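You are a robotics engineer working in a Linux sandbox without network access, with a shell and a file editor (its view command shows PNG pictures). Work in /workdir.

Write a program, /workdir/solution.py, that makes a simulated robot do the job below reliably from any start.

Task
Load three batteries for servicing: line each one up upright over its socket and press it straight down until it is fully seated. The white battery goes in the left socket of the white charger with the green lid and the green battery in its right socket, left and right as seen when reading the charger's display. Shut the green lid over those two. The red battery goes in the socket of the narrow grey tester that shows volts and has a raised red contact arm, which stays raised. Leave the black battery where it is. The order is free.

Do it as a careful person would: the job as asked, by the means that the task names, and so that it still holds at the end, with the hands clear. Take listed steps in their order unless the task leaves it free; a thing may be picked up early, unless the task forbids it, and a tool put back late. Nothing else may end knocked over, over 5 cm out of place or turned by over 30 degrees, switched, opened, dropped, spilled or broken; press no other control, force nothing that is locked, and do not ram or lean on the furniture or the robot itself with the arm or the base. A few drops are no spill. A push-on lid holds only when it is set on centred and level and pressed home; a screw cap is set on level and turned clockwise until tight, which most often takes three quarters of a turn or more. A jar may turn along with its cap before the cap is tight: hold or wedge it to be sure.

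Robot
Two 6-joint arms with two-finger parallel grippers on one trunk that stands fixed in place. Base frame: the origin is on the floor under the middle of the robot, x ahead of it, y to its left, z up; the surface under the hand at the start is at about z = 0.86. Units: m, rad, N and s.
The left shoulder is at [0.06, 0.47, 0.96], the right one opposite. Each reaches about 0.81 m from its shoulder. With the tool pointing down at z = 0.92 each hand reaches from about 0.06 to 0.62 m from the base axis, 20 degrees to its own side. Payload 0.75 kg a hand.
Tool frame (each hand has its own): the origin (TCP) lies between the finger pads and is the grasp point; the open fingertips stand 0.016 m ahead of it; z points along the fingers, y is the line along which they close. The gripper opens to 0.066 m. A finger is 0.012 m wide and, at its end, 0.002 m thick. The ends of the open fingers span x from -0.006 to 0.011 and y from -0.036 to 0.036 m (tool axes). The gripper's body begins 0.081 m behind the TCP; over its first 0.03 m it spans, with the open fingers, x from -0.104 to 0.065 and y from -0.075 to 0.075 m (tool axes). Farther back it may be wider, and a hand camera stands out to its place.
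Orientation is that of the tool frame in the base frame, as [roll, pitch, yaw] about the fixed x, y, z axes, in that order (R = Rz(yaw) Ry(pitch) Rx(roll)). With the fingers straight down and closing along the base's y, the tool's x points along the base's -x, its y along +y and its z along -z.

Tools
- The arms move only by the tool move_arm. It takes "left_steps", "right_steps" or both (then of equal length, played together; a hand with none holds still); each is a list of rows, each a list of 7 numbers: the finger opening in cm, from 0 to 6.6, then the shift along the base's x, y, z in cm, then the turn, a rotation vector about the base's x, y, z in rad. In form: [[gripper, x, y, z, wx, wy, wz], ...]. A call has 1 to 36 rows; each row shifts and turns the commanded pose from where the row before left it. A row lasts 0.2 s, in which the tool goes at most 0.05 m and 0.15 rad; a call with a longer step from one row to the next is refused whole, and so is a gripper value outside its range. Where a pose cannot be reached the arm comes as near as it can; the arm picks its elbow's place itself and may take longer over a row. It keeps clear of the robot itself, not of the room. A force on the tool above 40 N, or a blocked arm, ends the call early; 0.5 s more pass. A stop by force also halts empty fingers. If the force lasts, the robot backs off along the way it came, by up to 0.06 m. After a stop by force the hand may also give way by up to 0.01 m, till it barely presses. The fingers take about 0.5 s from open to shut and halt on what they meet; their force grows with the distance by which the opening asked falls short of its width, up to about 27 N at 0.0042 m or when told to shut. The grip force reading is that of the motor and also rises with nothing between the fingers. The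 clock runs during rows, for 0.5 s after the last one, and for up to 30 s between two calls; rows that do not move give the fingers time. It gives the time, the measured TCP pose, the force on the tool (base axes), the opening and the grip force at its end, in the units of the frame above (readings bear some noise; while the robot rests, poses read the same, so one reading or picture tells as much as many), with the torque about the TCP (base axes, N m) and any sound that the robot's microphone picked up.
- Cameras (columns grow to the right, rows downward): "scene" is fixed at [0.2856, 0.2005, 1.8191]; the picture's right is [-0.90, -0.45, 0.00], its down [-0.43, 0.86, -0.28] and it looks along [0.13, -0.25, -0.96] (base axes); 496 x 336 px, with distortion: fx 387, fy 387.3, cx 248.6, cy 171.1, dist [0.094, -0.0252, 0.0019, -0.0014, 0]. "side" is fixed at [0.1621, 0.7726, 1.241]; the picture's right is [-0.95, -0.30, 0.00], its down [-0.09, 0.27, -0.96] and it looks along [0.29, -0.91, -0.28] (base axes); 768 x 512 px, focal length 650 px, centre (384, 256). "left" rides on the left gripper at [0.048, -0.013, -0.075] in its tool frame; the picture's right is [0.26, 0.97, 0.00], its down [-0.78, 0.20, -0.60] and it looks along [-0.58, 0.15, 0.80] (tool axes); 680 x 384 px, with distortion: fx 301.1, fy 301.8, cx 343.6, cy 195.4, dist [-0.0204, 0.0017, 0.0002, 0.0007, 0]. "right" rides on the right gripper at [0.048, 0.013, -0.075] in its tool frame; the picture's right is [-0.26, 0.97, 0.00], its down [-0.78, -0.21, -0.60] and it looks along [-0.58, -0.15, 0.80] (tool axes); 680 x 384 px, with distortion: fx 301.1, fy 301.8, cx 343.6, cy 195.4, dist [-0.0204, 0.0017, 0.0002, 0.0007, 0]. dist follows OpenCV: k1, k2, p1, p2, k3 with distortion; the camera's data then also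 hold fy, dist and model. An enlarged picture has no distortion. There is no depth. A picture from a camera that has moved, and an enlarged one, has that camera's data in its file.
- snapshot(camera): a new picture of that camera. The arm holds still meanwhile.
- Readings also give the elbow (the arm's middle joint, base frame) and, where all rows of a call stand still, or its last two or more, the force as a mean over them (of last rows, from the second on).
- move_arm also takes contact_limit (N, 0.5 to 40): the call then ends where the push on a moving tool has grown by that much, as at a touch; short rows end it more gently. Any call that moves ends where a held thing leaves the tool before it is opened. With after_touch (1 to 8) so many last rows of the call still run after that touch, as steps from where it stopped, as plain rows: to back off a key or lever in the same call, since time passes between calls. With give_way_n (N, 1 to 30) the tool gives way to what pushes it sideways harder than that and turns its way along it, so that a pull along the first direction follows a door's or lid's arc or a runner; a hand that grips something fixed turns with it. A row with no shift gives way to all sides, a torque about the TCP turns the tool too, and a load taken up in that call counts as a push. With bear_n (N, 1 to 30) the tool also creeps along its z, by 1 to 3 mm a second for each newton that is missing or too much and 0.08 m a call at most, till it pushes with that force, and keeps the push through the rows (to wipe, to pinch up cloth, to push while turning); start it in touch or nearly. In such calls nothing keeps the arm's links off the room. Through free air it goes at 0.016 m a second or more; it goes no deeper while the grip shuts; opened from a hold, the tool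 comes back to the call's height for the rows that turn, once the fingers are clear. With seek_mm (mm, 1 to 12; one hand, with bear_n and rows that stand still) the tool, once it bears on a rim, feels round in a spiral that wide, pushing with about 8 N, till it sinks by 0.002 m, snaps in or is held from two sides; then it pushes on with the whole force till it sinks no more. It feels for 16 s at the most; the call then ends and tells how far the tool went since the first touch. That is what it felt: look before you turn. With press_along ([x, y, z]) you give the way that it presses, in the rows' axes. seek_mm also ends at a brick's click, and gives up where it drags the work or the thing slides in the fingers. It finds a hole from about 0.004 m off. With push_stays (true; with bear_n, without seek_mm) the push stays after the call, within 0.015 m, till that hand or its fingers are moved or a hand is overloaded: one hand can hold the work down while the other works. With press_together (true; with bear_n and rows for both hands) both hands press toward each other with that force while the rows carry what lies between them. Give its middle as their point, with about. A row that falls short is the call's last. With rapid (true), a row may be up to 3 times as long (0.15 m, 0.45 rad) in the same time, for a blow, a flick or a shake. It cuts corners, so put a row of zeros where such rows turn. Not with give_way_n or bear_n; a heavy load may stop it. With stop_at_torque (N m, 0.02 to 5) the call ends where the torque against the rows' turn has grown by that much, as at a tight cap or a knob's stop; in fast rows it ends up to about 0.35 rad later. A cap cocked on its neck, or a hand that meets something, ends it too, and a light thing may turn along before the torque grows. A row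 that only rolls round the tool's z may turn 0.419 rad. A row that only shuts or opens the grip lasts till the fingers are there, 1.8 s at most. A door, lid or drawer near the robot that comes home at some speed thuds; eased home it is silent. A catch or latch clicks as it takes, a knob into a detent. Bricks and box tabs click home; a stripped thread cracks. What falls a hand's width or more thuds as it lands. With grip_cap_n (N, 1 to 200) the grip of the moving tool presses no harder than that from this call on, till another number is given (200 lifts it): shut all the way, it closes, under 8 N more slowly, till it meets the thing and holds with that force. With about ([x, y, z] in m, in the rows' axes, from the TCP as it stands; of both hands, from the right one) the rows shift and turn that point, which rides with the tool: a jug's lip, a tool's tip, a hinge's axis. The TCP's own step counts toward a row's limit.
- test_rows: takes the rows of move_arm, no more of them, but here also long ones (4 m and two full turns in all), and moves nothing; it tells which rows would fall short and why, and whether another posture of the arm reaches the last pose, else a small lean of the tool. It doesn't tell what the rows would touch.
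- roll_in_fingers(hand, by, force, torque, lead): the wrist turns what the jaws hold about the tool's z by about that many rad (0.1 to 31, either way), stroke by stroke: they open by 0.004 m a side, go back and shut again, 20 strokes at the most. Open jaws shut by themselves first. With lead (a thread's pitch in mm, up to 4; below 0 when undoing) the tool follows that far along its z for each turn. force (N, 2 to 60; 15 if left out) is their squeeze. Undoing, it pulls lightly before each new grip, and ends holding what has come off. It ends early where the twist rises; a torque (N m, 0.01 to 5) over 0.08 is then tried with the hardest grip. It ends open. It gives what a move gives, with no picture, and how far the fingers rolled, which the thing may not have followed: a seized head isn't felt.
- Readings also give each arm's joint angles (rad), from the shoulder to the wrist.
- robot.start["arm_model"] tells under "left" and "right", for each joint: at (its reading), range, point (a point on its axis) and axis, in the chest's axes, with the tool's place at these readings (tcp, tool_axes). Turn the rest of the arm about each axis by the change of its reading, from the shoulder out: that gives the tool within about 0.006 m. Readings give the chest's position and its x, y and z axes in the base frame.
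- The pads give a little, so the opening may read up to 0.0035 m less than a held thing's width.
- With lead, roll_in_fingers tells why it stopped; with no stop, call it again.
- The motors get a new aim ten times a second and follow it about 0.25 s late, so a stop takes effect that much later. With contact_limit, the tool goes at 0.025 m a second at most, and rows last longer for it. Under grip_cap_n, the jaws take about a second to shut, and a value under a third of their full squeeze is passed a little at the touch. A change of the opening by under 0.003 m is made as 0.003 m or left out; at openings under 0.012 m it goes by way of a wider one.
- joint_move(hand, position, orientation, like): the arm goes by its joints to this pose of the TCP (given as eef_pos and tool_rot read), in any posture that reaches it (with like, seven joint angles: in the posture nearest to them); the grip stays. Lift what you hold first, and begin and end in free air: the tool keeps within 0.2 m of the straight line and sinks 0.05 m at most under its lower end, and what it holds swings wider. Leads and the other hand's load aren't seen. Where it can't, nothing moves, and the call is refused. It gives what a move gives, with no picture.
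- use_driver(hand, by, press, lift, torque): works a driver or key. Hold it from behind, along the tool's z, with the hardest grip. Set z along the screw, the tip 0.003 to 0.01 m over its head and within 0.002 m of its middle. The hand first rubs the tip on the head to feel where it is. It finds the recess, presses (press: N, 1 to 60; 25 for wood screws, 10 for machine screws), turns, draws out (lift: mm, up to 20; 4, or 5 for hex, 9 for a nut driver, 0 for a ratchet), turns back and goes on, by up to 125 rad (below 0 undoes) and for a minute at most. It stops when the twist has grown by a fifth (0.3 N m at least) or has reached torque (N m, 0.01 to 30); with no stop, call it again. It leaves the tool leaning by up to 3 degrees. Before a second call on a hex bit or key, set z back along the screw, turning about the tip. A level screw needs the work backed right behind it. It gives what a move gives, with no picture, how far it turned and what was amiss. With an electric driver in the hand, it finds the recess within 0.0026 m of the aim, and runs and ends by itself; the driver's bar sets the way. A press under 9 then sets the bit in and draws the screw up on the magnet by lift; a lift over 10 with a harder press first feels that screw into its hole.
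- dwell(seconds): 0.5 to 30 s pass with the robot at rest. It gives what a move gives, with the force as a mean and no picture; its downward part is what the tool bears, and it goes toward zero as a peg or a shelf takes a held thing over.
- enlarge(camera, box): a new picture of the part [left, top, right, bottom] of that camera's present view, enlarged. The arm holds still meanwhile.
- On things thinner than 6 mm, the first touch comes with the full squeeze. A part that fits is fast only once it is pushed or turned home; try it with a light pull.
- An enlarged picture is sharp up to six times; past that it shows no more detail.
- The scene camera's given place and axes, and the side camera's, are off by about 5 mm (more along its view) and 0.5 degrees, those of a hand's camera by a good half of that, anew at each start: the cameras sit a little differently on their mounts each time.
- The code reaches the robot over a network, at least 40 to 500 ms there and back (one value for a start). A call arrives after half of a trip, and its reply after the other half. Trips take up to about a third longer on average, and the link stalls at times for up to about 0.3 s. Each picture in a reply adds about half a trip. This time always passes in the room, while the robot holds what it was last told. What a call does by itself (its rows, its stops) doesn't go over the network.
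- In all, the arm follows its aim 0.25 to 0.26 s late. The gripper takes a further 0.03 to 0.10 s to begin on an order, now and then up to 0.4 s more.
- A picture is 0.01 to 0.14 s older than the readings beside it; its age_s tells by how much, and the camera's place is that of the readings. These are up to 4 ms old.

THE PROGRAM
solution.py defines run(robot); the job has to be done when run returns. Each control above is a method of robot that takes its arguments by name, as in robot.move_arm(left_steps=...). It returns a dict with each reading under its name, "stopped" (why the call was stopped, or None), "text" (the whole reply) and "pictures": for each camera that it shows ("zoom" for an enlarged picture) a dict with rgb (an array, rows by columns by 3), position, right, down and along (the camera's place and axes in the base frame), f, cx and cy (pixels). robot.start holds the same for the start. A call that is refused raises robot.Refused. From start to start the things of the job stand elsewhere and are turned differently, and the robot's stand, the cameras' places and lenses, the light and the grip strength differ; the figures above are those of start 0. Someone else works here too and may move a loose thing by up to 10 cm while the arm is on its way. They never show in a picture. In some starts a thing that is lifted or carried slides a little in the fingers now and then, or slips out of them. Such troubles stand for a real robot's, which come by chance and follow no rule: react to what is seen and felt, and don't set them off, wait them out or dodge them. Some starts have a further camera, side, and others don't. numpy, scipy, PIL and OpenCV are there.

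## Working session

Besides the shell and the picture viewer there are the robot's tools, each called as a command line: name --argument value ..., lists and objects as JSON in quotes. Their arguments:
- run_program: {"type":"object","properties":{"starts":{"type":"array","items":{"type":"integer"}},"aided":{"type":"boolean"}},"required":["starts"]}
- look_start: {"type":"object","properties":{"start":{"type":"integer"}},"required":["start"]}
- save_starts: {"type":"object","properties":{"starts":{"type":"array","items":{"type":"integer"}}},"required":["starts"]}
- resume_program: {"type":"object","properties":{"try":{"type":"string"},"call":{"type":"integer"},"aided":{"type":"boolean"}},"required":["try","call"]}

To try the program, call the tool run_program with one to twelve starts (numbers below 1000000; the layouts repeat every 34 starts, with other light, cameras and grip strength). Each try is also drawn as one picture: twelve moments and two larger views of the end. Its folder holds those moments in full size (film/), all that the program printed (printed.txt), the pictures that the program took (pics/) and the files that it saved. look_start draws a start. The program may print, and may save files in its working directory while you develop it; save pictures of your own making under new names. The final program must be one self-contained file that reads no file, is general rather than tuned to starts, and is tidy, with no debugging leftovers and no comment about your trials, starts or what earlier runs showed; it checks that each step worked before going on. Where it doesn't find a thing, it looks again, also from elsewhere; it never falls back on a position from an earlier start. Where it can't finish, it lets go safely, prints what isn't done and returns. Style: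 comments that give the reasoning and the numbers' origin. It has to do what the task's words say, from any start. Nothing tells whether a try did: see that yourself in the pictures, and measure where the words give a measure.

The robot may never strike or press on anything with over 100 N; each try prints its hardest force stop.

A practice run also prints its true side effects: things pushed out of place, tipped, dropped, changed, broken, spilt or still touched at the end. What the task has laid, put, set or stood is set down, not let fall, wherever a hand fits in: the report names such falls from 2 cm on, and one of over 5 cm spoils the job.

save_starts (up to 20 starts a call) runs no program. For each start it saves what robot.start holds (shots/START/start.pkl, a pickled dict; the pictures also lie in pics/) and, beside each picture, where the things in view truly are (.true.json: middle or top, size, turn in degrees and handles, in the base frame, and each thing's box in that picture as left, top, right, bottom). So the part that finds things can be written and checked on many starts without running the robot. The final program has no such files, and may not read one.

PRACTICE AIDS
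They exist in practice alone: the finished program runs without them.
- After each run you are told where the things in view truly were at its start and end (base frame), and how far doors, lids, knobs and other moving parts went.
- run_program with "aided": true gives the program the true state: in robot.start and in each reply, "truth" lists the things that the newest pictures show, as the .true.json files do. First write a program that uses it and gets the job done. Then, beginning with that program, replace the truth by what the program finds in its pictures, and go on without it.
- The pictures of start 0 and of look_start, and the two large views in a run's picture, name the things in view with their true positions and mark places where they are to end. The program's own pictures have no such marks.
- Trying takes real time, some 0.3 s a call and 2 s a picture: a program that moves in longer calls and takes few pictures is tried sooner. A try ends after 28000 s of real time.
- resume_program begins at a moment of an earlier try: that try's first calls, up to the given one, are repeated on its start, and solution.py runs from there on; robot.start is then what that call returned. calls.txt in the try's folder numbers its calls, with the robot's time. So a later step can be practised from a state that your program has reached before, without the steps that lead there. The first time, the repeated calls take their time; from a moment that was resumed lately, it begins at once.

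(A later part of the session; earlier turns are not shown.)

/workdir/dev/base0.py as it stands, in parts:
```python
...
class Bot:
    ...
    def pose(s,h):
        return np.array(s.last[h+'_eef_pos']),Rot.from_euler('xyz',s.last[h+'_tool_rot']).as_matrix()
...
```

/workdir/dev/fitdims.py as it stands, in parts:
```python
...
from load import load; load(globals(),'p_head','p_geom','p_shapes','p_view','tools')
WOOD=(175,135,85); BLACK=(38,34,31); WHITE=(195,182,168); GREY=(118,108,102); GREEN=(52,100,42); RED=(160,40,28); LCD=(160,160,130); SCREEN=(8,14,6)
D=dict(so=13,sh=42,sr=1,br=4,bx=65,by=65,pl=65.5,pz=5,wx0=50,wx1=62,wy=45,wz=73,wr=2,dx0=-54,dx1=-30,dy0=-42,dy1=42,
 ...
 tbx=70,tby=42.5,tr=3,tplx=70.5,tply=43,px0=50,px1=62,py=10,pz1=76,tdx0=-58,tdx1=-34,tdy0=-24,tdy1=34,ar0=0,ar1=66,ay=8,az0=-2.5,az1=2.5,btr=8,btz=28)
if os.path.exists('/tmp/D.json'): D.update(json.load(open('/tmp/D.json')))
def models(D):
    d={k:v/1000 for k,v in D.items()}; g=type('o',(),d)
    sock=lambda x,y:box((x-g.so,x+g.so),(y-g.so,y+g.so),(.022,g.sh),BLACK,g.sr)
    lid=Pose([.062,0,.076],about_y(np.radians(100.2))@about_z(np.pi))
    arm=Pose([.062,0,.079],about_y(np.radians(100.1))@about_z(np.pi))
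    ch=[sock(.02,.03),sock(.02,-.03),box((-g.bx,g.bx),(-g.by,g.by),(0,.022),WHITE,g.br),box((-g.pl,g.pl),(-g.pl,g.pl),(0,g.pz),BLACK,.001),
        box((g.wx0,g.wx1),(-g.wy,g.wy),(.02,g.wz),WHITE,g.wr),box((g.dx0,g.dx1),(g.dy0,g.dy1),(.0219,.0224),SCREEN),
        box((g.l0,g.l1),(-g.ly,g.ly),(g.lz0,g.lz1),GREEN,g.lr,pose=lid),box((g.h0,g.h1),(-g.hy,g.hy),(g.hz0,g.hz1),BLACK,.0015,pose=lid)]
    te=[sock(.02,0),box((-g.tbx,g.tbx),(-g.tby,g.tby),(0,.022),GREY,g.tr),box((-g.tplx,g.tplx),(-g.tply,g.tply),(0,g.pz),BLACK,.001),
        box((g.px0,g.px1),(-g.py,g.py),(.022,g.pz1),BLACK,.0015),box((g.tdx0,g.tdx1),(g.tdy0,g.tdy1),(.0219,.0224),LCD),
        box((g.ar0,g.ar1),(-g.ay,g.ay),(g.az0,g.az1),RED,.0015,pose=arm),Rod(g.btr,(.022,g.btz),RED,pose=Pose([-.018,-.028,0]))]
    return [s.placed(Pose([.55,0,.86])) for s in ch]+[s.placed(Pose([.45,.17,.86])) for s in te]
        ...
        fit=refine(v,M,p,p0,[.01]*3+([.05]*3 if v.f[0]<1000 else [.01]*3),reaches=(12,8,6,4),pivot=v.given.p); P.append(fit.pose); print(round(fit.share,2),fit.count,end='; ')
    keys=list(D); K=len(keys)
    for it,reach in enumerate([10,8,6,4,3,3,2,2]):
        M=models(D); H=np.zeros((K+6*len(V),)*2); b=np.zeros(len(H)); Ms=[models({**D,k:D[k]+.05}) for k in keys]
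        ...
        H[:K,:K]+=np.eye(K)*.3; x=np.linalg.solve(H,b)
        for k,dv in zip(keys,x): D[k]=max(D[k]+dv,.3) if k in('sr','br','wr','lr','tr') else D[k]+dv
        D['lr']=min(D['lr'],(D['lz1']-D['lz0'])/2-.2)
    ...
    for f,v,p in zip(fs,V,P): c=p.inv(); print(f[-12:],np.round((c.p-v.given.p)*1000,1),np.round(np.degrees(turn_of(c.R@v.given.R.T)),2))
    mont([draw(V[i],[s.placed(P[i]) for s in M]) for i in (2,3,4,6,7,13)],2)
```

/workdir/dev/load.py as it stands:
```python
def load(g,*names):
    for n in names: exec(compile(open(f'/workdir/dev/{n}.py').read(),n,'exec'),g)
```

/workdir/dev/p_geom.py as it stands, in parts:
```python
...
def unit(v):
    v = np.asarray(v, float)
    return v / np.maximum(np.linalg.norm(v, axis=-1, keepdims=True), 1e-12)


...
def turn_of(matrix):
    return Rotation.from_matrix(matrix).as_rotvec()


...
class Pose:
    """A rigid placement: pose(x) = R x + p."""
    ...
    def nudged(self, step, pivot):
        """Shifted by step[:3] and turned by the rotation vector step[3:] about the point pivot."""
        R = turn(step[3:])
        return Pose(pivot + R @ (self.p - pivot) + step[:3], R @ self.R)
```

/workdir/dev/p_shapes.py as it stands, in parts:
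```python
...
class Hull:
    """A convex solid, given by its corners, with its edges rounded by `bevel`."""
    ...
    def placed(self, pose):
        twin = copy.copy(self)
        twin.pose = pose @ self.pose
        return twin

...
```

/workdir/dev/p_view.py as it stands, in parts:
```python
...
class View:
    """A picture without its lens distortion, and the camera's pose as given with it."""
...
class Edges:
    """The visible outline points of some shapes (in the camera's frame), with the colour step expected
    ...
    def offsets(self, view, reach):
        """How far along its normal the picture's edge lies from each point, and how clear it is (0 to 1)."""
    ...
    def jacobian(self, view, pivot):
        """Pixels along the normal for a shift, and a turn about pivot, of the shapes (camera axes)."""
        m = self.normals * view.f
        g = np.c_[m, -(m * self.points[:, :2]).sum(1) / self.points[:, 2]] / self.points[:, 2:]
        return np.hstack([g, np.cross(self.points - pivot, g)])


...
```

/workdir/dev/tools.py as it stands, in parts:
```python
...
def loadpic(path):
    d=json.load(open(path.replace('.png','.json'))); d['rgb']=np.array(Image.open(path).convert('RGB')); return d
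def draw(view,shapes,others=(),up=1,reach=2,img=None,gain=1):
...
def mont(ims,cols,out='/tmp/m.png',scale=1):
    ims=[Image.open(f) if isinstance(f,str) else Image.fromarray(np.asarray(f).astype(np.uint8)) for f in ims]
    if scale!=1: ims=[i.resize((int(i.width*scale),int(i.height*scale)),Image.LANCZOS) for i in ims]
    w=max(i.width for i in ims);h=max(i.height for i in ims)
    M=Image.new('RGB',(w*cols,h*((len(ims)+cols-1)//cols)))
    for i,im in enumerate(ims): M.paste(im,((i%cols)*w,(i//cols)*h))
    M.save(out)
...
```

View /tmp/m.png

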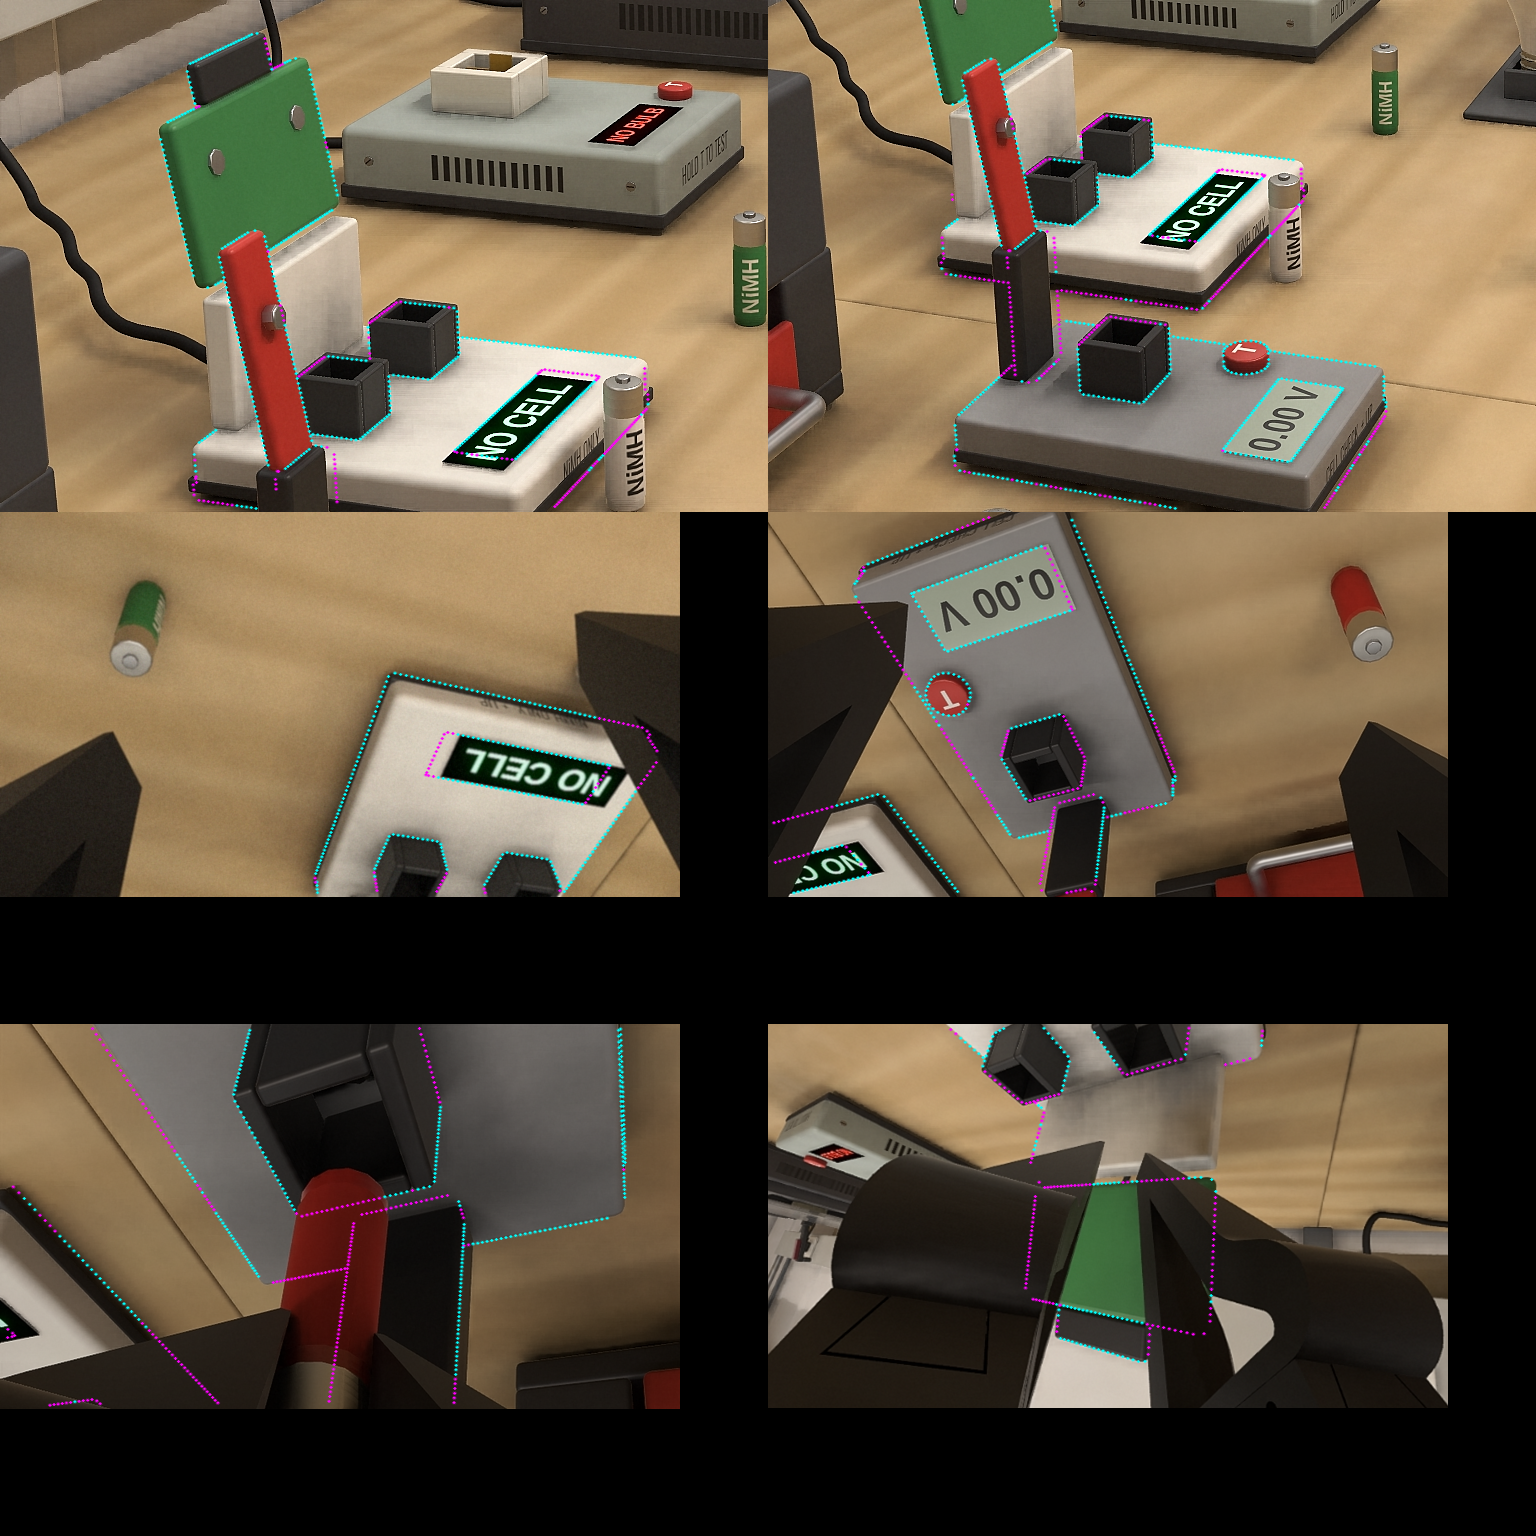

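```bash
cd /workdir; python3 - <<'E'
import json
D=json.load(open('/tmp/D.json'))
D.update(dy0=-33,dy1=49,px0=56,px1=68,py=11,wx0=56,wx1=68,wy=50,wz=73,wr=2,lr=2,lz0=-3,lz1=3,tdy1=40,bx=65,by=65,pl=65.5,pz=5,sr=1,soy=13,pz0=1,l1=64)
json.dump(D,open('/tmp/D.json','w'))
s=open('dev/fitdims.py').read()
s=s.replace("(y-g.so,y+g.so)","(y-g.soy,y+g.soy)").replace("(0,g.pz)","(g.pz0,g.pz)").replace("WHITE=(195,182,168)","WHITE=(195,182,168); WALL=(170,160,150)").replace("(.02,g.wz),WHITE","(.02,g.wz),WALL")
s=s.replace("for k,dv in zip(keys,x): D[k]=","for k,dv in zip(keys,x): D[k]=D[k] if k in('wr','lr') else ").replace("enumerate([10,8,6,4,3,3,2,2])","enumerate([8,6,5,4,3,3,2,2,2,2])")
s=s.replace("for i in (2,3,4,6,7,13)],2)","for i in (2,8,7,13)],2)").replace("[s.placed(P[i]) for s in M])","[s.placed(P[i]) for s in M],gain=1.5)")
open('dev/fitdims.py','w').write(s)
E
python3 dev/fitdims.py
```

```text
0.86 490; 0.7 398; 0.69 688; 0.66 912; 0.83 298; 0.74 376; 0.7 504; 0.45 457; 0.59 1132; 0.68 671; 0.62 609; 0.85 372; 0.76 338; 0.39 308; 0.68 422; 0.74 402; 
{'so': '12.7(0.1)', 'sh': '41.3(0.1)', 'sr': '0.3(0.1)', 'br': '5.3(0.2)', 'bx': '64.5(0.1)', 'by': '64.6(0.1)', 'pl': '63.6(0.1)', 'pz': '7.0(1.8)', 'wx0': '51.3(0.4)', 'wx1': '65.6(0.5)', 'wy': '49.6(0.3)', 'wz': '72.7(0.3)', 'wr': '2.0(1.3)', 'dx0': '-54.0(0.1)', 'dx1': '-30.7(0.0)', 'dy0': '-32.0(0.1)', 'dy1': '51.5(0.1)', 'l0': '-0.0(0.2)', 'l1': '62.3(0.2)', 'ly': '50.0(0.2)', 'lz0': '-3.7(0.4)', 'lz1': '4.6(0.5)', 'lr': '2.0(1.1)', 'h0': '59.3(1.8)', 'h1': '78.1(0.1)', 'hy': '24.7(0.1)', 'hz0': '-2.4(0.2)', 'hz1': '3.4(0.2)', 'tbx': '70.6(0.1)', 'tby': '43.2(0.1)', 'tr': '3.8(0.2)', 'tplx': '68.7(1.8)', 'tply': '41.9(0.2)', 'px0': '56.0(0.0)', 'px1': '67.8(0.1)', 'py': '11.8(0.0)', 'pz1': '75.6(0.1)', 'tdx0': '-60.9(0.1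)', 'tdx1': '-35.1(0.1)', 'tdy0': '-19.9(0.1)', 'tdy1': '42.7(0.1)', 'ar0': '-3.9(0.1)', 'ar1': '66.9(0.1)', 'ay': '9.8(0.1)', 'az0': '-2.5(0.1)', 'az1': '2.8(0.1)', 'btr': '8.8(0.0)', 'btz': '27.1(0.1)', 'soy': '12.8(0.1)', 'pz0': '-1.0(0.1)'}
004_zoom.png [-1.8 -7.8 -5.8] [-0.26  0.04 -0.12]
005_zoom.png [-3.2 -5.6 -7.8] [-0.4  -0.07 -0.15]
006_zoom.png [-2.2  4.4  4.4] [ 0.17 -0.03 -0.33]
007_zoom.png [-0.9  3.7  4.1] [ 0.19 -0.05 -0.39]
012_zoom.png [-1.8  1.5  5. ] [ 0.26  2.2  -3.63]
015_zoom.png [-0.2 -1.2  2.1] [ 1.61  2.91 -4.09]
022_zoom.png [3.7 0.8 3.6] [ 0.63  0.82 -0.27]
046_zoom.png [0.1 0.4 2. ] [ 0.76  0.47 -0.34]
047_zoom.png [0.9 3.2 2.4] [ 0.12 -0.06 -0.49]
001_zoom.png [-2.3  4.3  4.4] [ 0.17 -0.03 -0.32]
002_zoom.png [1.1 5.6 4.2] [ 0.12  0.05 -0.56]
003_zoom.png [-3.5 -7.3 -4.7] [-0.26 -0.05 -0.14]
004_zoom.png [-2.4 -5.7 -8.4] [-0.4  -0.03 -0.12]
019_left.png [-0.2  0.4 -0.4] [ 0.66  0.16 -0.1 ]
14_right.png [-1.6 -0.6  1.5] [ 1.72  2.86 -4.4 ]
021_left.png [ 2.  -1.5  1.9] [0.83 0.49 0.06]
```

View /tmp/m.png

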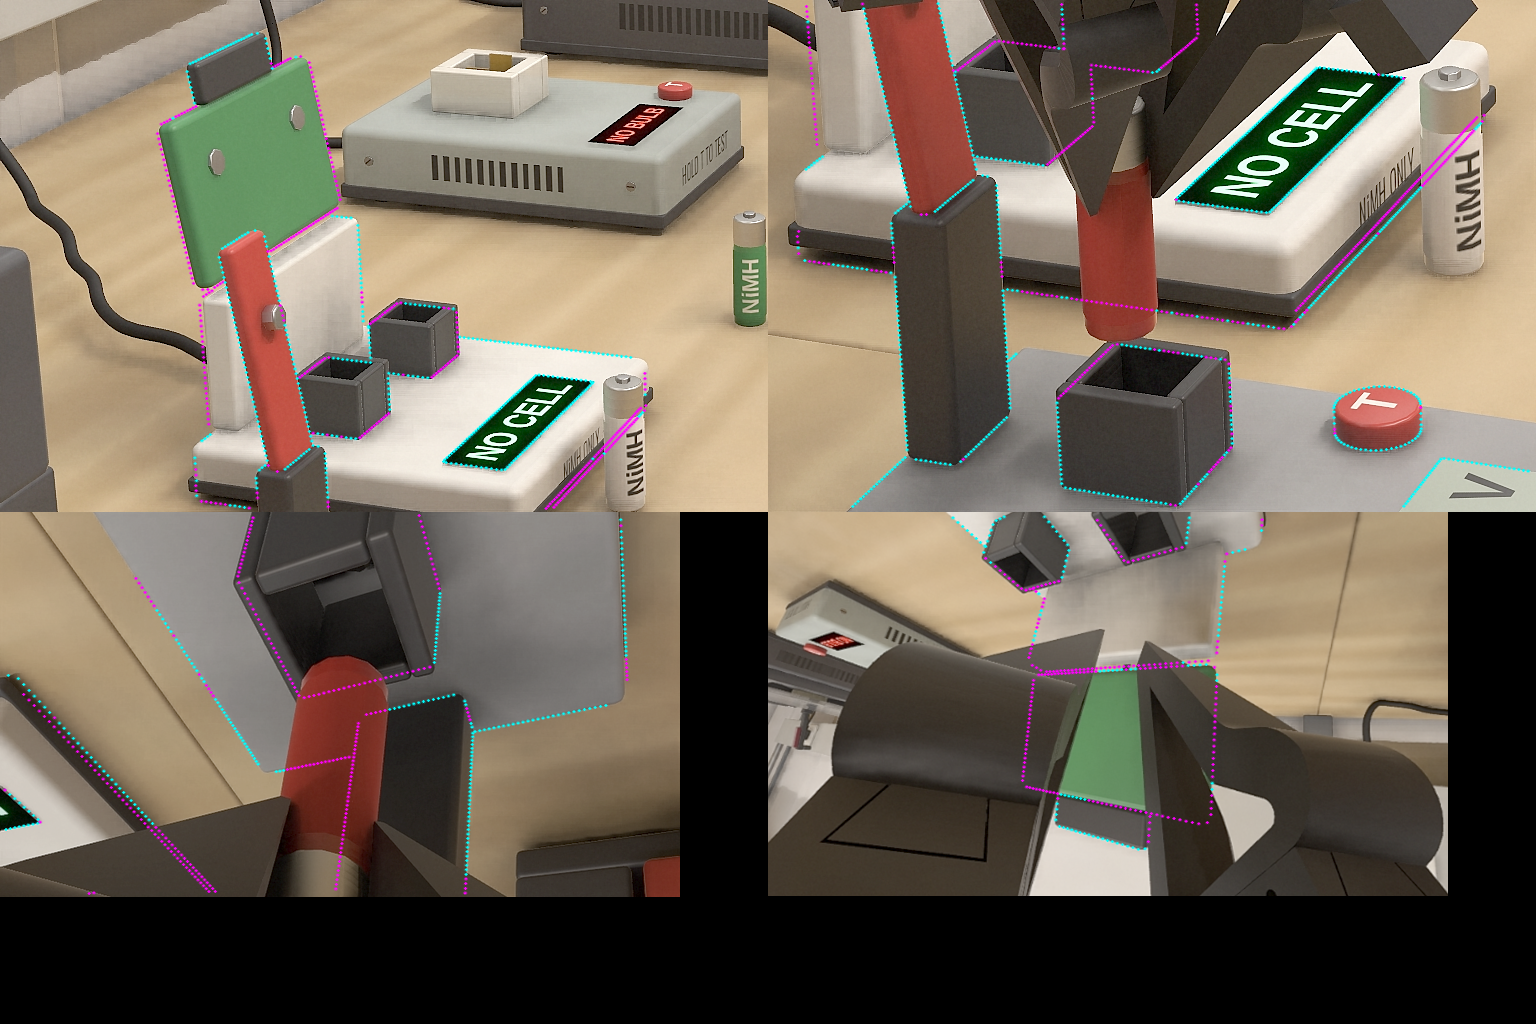

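```bash
cd /workdir; python3 - <<'E'
import json
D=json.load(open('/tmp/D.json'))
D.update(wx0=56,wx1=68,wy=50,wz=73,wr=2,lr=2,lz0=-3,lz1=3,bx=65,by=65,pl=66,pz=7,sr=.8,so=13,soy=13,sh=42,pz0=2,l1=62,tplx=71,tply=43.5,br=4,tr=3,h0=62)
json.dump(D,open('/tmp/D.json','w'))
s=open('dev/fitdims.py').read()
s=s.replace("keys=list(D);","keys=[k for k in D if k not in('sr','wr','lr','h0')];")
s=s.replace("(-g.by,g.by),(0,.022)","(-g.by,g.by),(g.bz0,.022)").replace("(-g.tby,g.tby),(0,.022)","(-g.tby,g.tby),(g.bz0,.022)").replace("btz=28)","btz=28,bz0=4)")
open('dev/fitdims.py','w').write(s)
E
python3 dev/fitdims.py
```

```text
0.91 511; 0.82 414; 0.71 707; 0.73 949; 0.87 395; 0.83 435; 0.77 635; 0.52 436; 0.7 1064; 0.74 689; 0.61 643; 0.92 414; 0.82 359; 0.51 281; 0.69 442; 0.77 436; 
{'so': '12.9(0.0)', 'sh': '43.8(0.0)', 'br': '4.8(0.2)', 'bx': '65.0(0.1)', 'by': '65.0(0.1)', 'pl': '64.8(0.1)', 'pz': '9.8(0.3)', 'wx0': '51.5(0.1)', 'wx1': '66.2(0.3)', 'wy': '49.3(0.1)', 'wz': '73.2(0.1)', 'dx0': '-53.3(0.0)', 'dx1': '-30.0(0.0)', 'dy0': '-32.4(0.1)', 'dy1': '51.2(0.1)', 'l0': '0.7(0.1)', 'l1': '62.2(0.1)', 'ly': '49.6(0.1)', 'lz0': '-3.1(0.1)', 'lz1': '4.3(0.1)', 'h1': '78.3(0.1)', 'hy': '24.8(0.1)', 'hz0': '-1.9(0.1)', 'hz1': '3.4(0.1)', 'tbx': '70.0(0.1)', 'tby': '42.4(0.1)', 'tr': '2.4(0.1)', 'tplx': '70.1(0.1)', 'tply': '43.0(0.1)', 'px0': '56.1(0.0)', 'px1': '67.9(0.1)', 'py': '11.8(0.0)', 'pz1': '75.7(0.1)', 'tdx0': '-60.8(0.1)', 'tdx1': '-34.9(0.1)', 'tdy0': '-20.2(0.1)', 'tdy1': '42.3(0.1)', 'ar0': '-3.7(0.1)', 'ar1': '66.9(0.1)', 'ay': '9.8(0.1)', 'az0': '-2.5(0.1)', 'az1': '2.8(0.1)', 'btr': '8.7(0.0)', 'btz': '27.5(0.1)', 'bz0': '5.6(0.1)', 'soy': '12.9(0.0)', 'pz0': '2.1(0.1)'}
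004_zoom.png [-6.2 -6.  -7.5] [-0.42 -0.26 -0.06]
005_zoom.png [-3.8 -6.8 -8.5] [-0.35 -0.12 -0.03]
006_zoom.png [-1.8  3.2  2.6] [ 0.09 -0.09 -0.3 ]
007_zoom.png [-1.8  3.3  2.7] [ 0.1  -0.11 -0.32]
012_zoom.png [ 1.2 -0.5  2.5] [ 0.87  2.42 -3.42]
015_zoom.png [ 1.8 -2.   1.3] [ 1.78  2.94 -3.78]
022_zoom.png [ 2.3 -1.3  3. ] [0.87 0.56 0.04]
046_zoom.png [1.3 0.2 1.6] [ 0.64  0.64 -0.27]
047_zoom.png [-0.9  2.7  2.2] [ 0.1  -0.11 -0.36]
001_zoom.png [-1.9  3.1  2.5] [ 0.09 -0.1  -0.3 ]
002_zoom.png [-2.2  2.9  3.2] [ 0.14 -0.1  -0.27]
003_zoom.png [-6.6 -5.  -6.4] [-0.43 -0.28 -0.13]
004_zoom.png [-2.7 -6.1 -8. ] [-0.39 -0.05 -0.07]
019_left.png [0.5 0.  1. ] [ 0.83  0.55 -0.06]
14_right.png [ 0.5 -1.9  0.2] [ 1.97  2.66 -3.92]
021_left.png [ 1.6 -1.3  2.3] [0.82 0.42 0.09]
```

View /tmp/m.png

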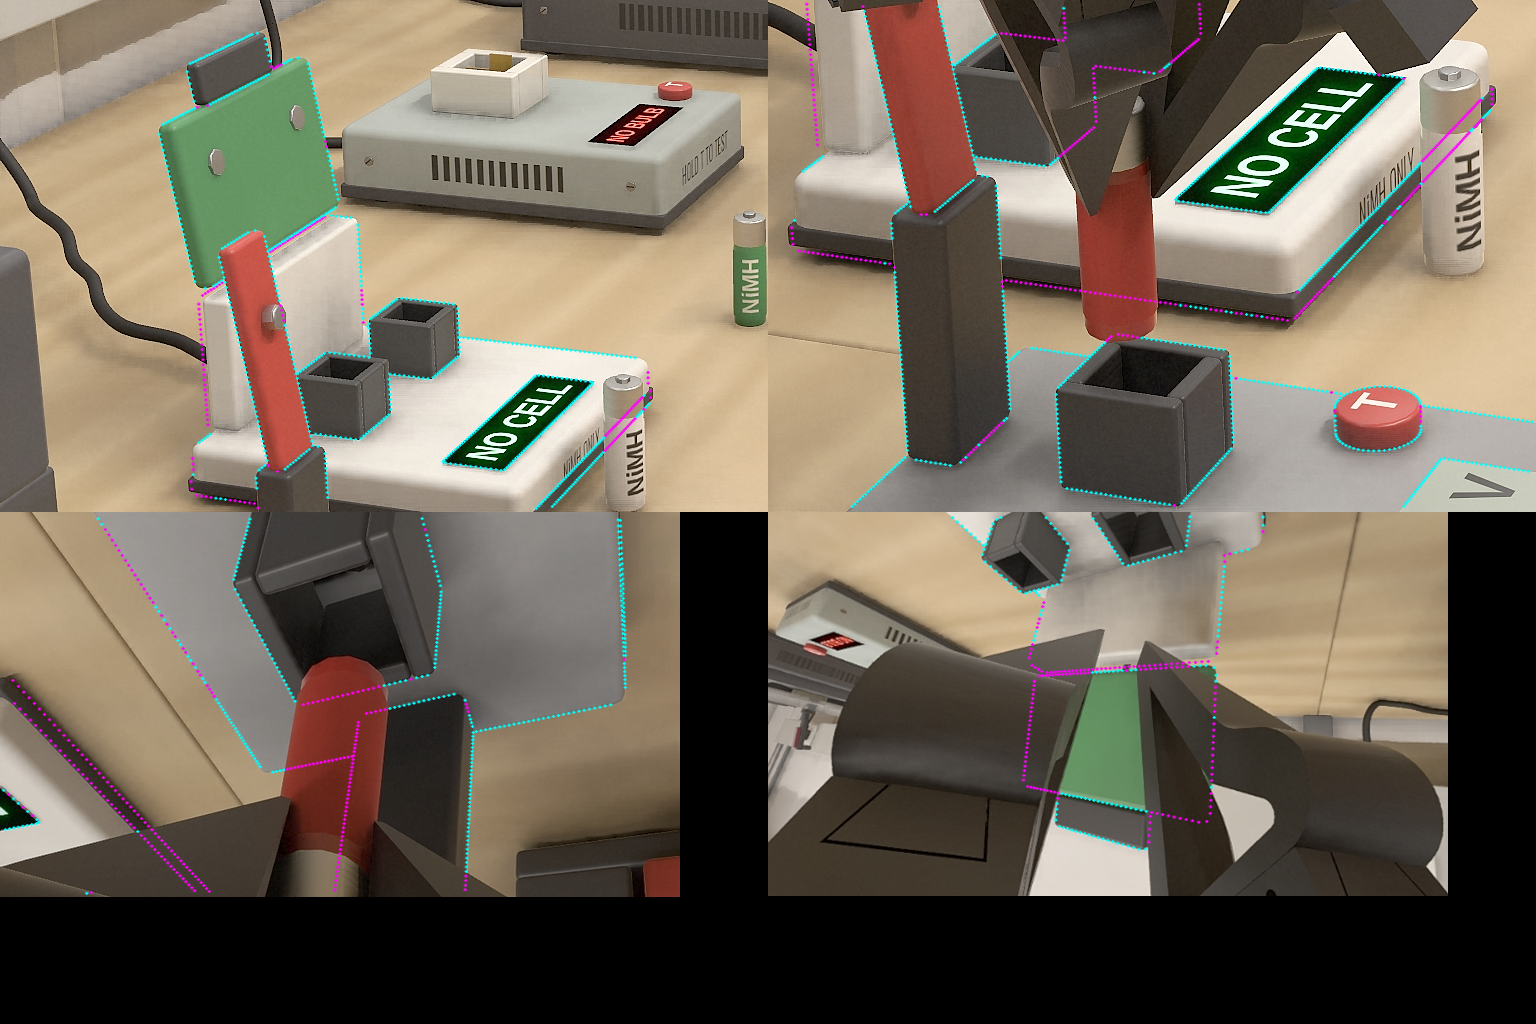

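```bash
cd /workdir; cat > dev/fing.py <<'E'
import sys; sys.path.insert(0,'/workdir/dev')
from load import load; load(globals(),'p_head','p_geom','p_shapes','p_view','tools')
ims=[]
for h in('left','right'):
    acc=[]
    for s in range(34):
        d=pickle.load(open(f'shots/{s}/start.pkl','rb')); v=View(d['pictures'][h])
        T=Pose(d[h+'_eef_pos'],Rotation.from_euler('xyz',d[h+'_tool_rot']).as_matrix()); m=T.inv()@v.given
        if s<5: print(h,m.p,m.R[:,2],m.R[:,0],v.f,v.centre)
        acc.append(v.rgb)
    ims.append(255*(np.mean(acc,0)/255)**.6)
for f in ['shots/3/pics/000_left.png','runs/004_start0/pics/012_left.png']:
    ims.append(255*(View(loadpic(f)).rgb/255)**.5)
for im in ims:
    for x in range(0,680,50): im[:5,x]=255,0,0; im[::50,x]=0,255,255; im[1::50,x]=0,255,255
mont(ims,2,scale=1.3)
E
python3 dev/fing.py
```

```text
left [ 0.0486 -0.0126 -0.0753] [-0.5773  0.1516  0.8023] [0.2547 0.967  0.0005] [301.1 301.8] [343.1 194.9]
left [ 0.0473 -0.0127 -0.0753] [-0.5771  0.1526  0.8023] [ 0.2554  0.9668 -0.0002] [301.1 301.8] [343.1 194.9]
left [ 0.0482 -0.0133 -0.0749] [-0.5773  0.151   0.8024] [0.2553 0.9669 0.0017] [301.1 301.8] [343.1 194.9]
left [ 0.0486 -0.012  -0.0751] [-0.5785  0.1524  0.8013] [0.2556 0.9668 0.0006] [301.1 301.8] [343.1 194.9]
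left [ 0.0481 -0.0133 -0.0751] [-0.5768  0.1542  0.8022] [ 0.2552  0.9669 -0.0024] [301.1 301.8] [343.1 194.9]
right [ 0.048   0.0133 -0.0745] [-0.5765 -0.1542  0.8024] [-0.257   0.9664  0.0011] [301.1 301.8] [343.1 194.9]
right [ 0.0486  0.0125 -0.0745] [-0.5762 -0.1524  0.803 ] [-0.256   0.9667 -0.0002] [301.1 301.8] [343.1 194.9]
right [ 0.0485  0.0128 -0.0745] [-0.5755 -0.1536  0.8032] [-0.2565  0.9666  0.0011] [301.1 301.8] [343.1 194.9]
right [ 0.0478  0.0128 -0.0742] [-0.5777 -0.1533  0.8017] [-0.2553  0.9669  0.0009] [301.1 301.8] [343.1 194.9]
right [ 0.0487  0.0132 -0.0744] [-0.5769 -0.1513  0.8027] [-0.2558  0.9667 -0.0016] [301.1 301.8] [343.1 194.9]
```

View /tmp/m.png

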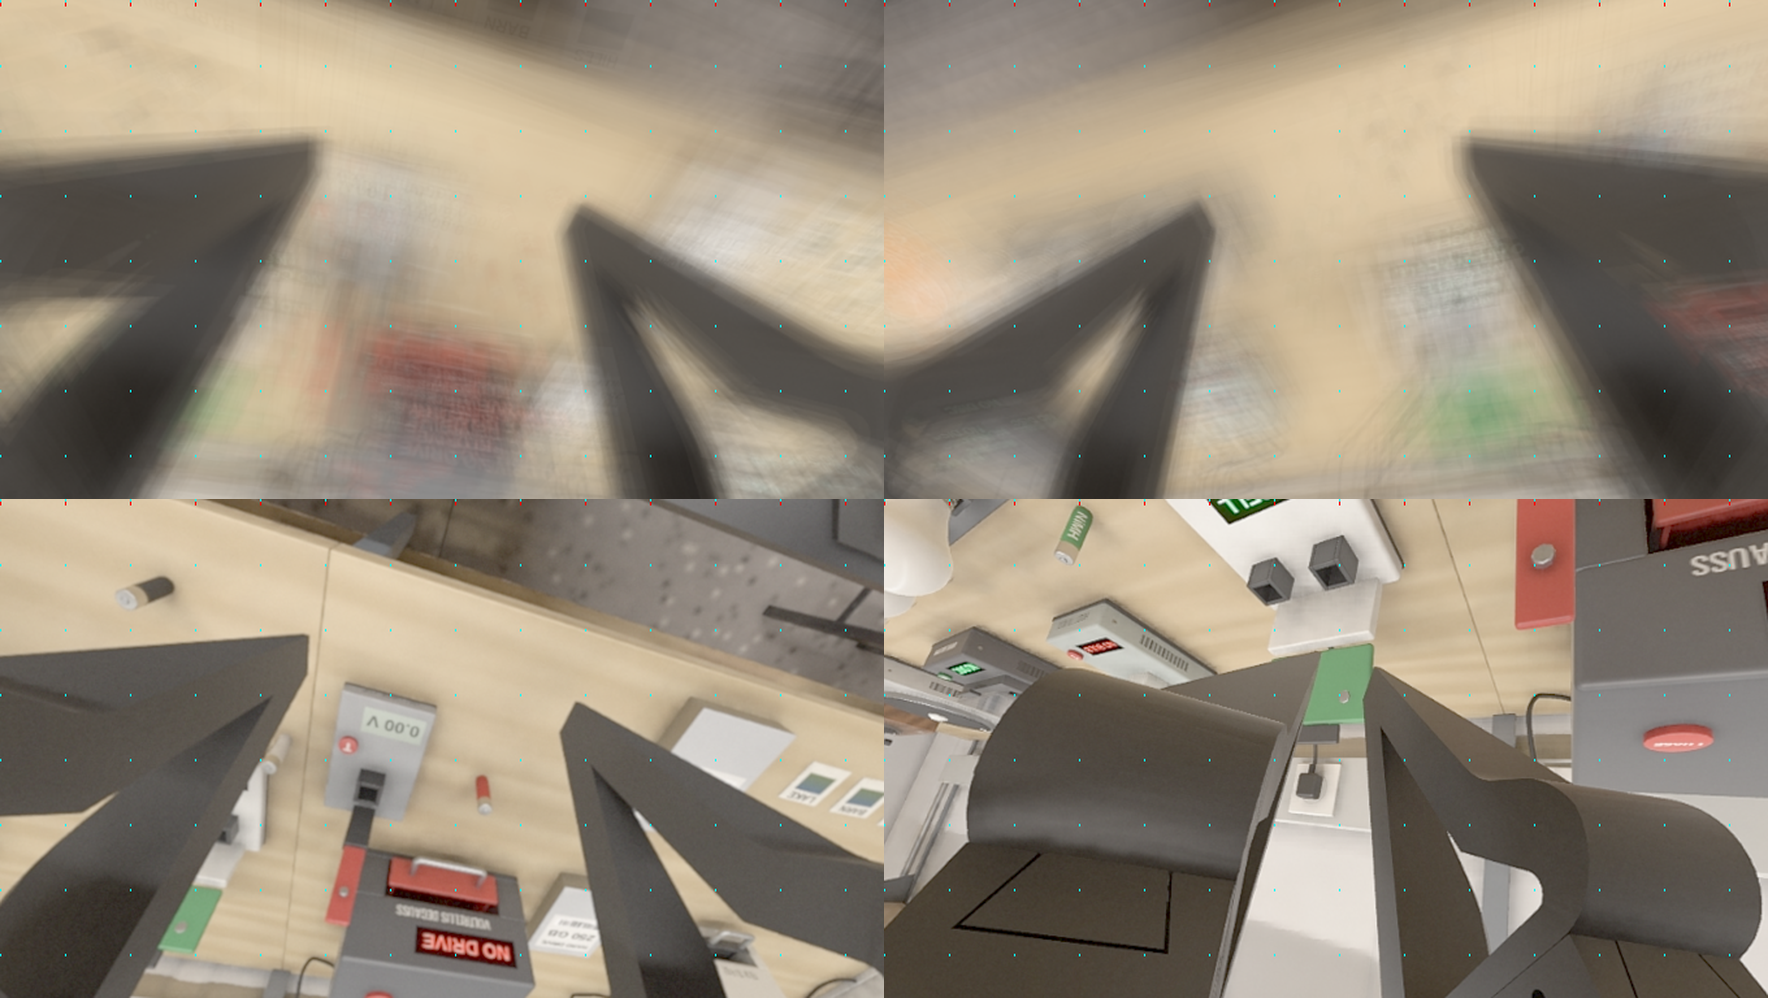

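```bash
cd /workdir; cat > dev/genfit.py <<'E'
def fit_dims(D,keys,items,reaches,reg=.3):
    """items: dicts with view, make(D)->(shapes,others), pose, prior, sigma, pivot"""
    K=len(keys)
    for reach in reaches:
        H=np.zeros((K+6*len(items),)*2); b=np.zeros(len(H)); sh=[]
        for n,it in enumerate(items):
            v,p=it['view'],it['pose']; M,O=it['make'](D); Ms=[it['make']({**D,k:D[k]+.05})[0] for k in keys]
            e=Edges(v,[s.placed(p) for s in M],[s.placed(p) for s in O]); gap,clear=e.offsets(v,reach)
            J=np.zeros((len(e),K+6)); p0=it['prior']; axes=block_diag(p0.R,p0.R); J[:,K:]=e.jacobian(v,p(it['pivot']))@axes
            g=e.jacobian(v,np.zeros(3))[:,:3]
            for o in np.unique(e.owner):
                idx=np.where(e.owner==o)[0]; s0=M[o].placed(p)
                for k in range(K):
                    s1=Ms[k][o].placed(p)
                    if isinstance(s0,Rod):
                        l=s0.pose.inv()(e.points[idx]); t=(l[:,2]-s0.zs[0])/(s0.zs[1]-s0.zs[0])
                        l1=np.c_[l[:,:2]*s1.radius/s0.radius,s1.zs[0]+t*(s1.zs[1]-s1.zs[0])]; d=s1.pose(l1)-e.points[idx]
                    else:
                        c0=s0.pose(s0.corners); c1=s1.pose(s1.corners)
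                        if np.abs(c1-c0).max()<1e-9: continue
                        pairs=[(np.argmin(np.linalg.norm(s0.corners-a,axis=1)),np.argmin(np.linalg.norm(s0.corners-b_,axis=1))) for (a,b_),_ in s0.edges]
                        A=c0[[i for i,_ in pairs]];B=c0[[j for _,j in pairs]]; P=e.points[idx][:,None]
                        t=(((P-A)*(B-A)).sum(-1)/((B-A)**2).sum(-1)).clip(0,1); w=np.linalg.norm(A+t[...,None]*(B-A)-P,axis=-1).argmin(1); t=t[np.arange(len(idx)),w][:,None]
                        pr=np.array(pairs)[w]; d=(1-t)*(c1-c0)[pr[:,0]]+t*(c1-c0)[pr[:,1]]
                    J[idx,k]=(g[idx]*d).sum(1)/.05
            w=e.weight*clear/(1+(gap/(reach*.5))**2)**2
            ix=np.r_[:K,K+6*n:K+6*n+6]
            H[np.ix_(ix,ix)]+=J.T@(w[:,None]*J); b[ix]+=J.T@(w*gap)
            st=1/np.square(it['sigma']); off=np.r_[p(it['pivot'])-p0(it['pivot']),turn_of(p.R@p0.R.T)]@axes
            sl=slice(K+6*n,K+6*n+6); H[sl,sl]+=np.diag(st); b[sl]-=st*off; it['off']=off; sh.append(np.average(clear*(abs(gap)<1),weights=e.weight))
        H[:K,:K]+=np.eye(K)*reg; x=np.linalg.solve(H,b)
        for k,dv in zip(keys,x): D[k]+=dv
        for n,it in enumerate(items): it['pose']=it['pose'].nudged(block_diag(it['prior'].R,it['prior'].R)@x[K+6*n:K+6*n+6],it['pose'](it['pivot']))
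    sd=np.sqrt(np.diag(np.linalg.inv(H)))
    print({k:f'{D[k]:.2f}({s:.2f})' for k,s in zip(keys,sd)},np.round(sh,2))
E
cat > dev/fing2.py <<'E'
import sys; sys.path.insert(0,'/workdir/dev')
from load import load; load(globals(),'p_head','p_geom','p_shapes','p_view','tools','genfit')
WOOD=(175,135,85); DARK=(30,26,22)
def mount(h):
    s=1 if h=='left' else -1
    al=unit([-.5770,.1528*s,.8022]); r=unit([.2560*s,.9667,0]); d=unit(np.cross(al,r)); r=np.cross(d,al)
    return Pose([.048,-.013*s,-.075],np.array([r,d,al]).T)
def fingers(D,gap):
    g=type('o',(),{k:v/1000 for k,v in D.items()}); S=[];O=[]
    for s in(1,-1):
        c=[(x,s*(gap/2+y),z) for xs,ys,z in(((g.xa,g.xb),(g.y0,g.y1),g.zt),((g.xA,g.xB),(g.Y0,g.Y1),-.03)) for x in xs for y in ys]
        S.append(Hull(c,DARK))
        O.append(box((g.kx0,g.kx1),sorted((s*(gap/2+g.ky0),s*(gap/2+g.ky1))),(-.075,g.kz),DARK,.007))
    return S,O
D=dict(xa=-6,xb=6,y0=0,y1=2,zt=16,xA=-22,xB=22,Y0=0,Y1=18,kx0=-29,kx1=29,ky0=0,ky1=25,kz=-29)
items=[]
for s in range(0,34):
    d=pickle.load(open(f'shots/{s}/start.pkl','rb'))
    for h in('left','right'):
        v=View(d['pictures'][h]); p0=mount(h).inv()
        items.append(dict(view=v,make=lambda D:fingers(D,.066),pose=p0,prior=p0,sigma=[.001]*3+[.002]*3,pivot=mount(h).p))
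items=items[:40]
for f,gap in(('runs/004_start0/pics/012_left.png',.0139),('runs/006_start0/pics/033_left.png',.0122)):
    items.append(dict(view=View(loadpic(f)),make=lambda D,gap=gap:fingers(D,gap),pose=mount('left').inv(),prior=mount('left').inv(),sigma=[.001]*3+[.002]*3,pivot=mount('left').p))
fit_dims(D,['xa','xb','y0','y1','zt','xA','xB','Y0','Y1'],items,[25,15,10,6,4,3,2,2],reg=3)
off=np.array([it['off'] for it in items]); print(off.mean(0)*1000,off.std(0)*1000); print(off[[0,-2,-1]]*1000)
def dr(it):
    S,O=it['make'](D); im=draw(it['view'],[s.placed(it['pose']) for s in S],[s.placed(it['pose']) for s in O],gain=1.7)
    return draw(it['view'],[s.placed(it['pose']) for s in O],[s.placed(it['pose']) for s in S],img=im)
mont([dr(items[i]) for i in(0,7,-2,-1)],2)
E
python3 dev/fing2.py
```

```text
{'xa': '-1.39(0.21)', 'xb': '8.41(0.19)', 'y0': '-0.14(0.13)', 'y1': '1.55(0.19)', 'zt': '16.20(0.35)', 'xA': '-14.56(0.29)', 'xB': '17.66(0.18)', 'Y0': '2.13(0.15)', 'Y1': '21.95(0.43)'} [0.8  0.81 0.83 0.46 0.75 0.77 0.7  0.72 0.79 0.79 0.52 0.79 0.81 0.44 0.81 0.8  0.8  0.44 0.81 0.7  0.8  0.79 0.79 0.76 0.77 0.78 0.81 0.77 0.49 0.78 0.8  0.46 0.84 0.4  0.79 0.83 0.81 0.74 0.78
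 0.74 0.65 0.1 ]
[ 0.0913  0.2277 -0.0728 -0.2128  0.0106 -0.0167] [1.6732 1.4081 2.2087 1.0763 0.7483 2.1436]
[[ 1.921   1.4145  1.6748 -0.6804  1.6979 -1.0601]
 [ 2.3024  1.5265  0.7945 -0.0736  0.9394 -0.6708]
 [ 0.2851  0.8829 -0.0152 -0.3862  0.1554 -0.2043]]
```

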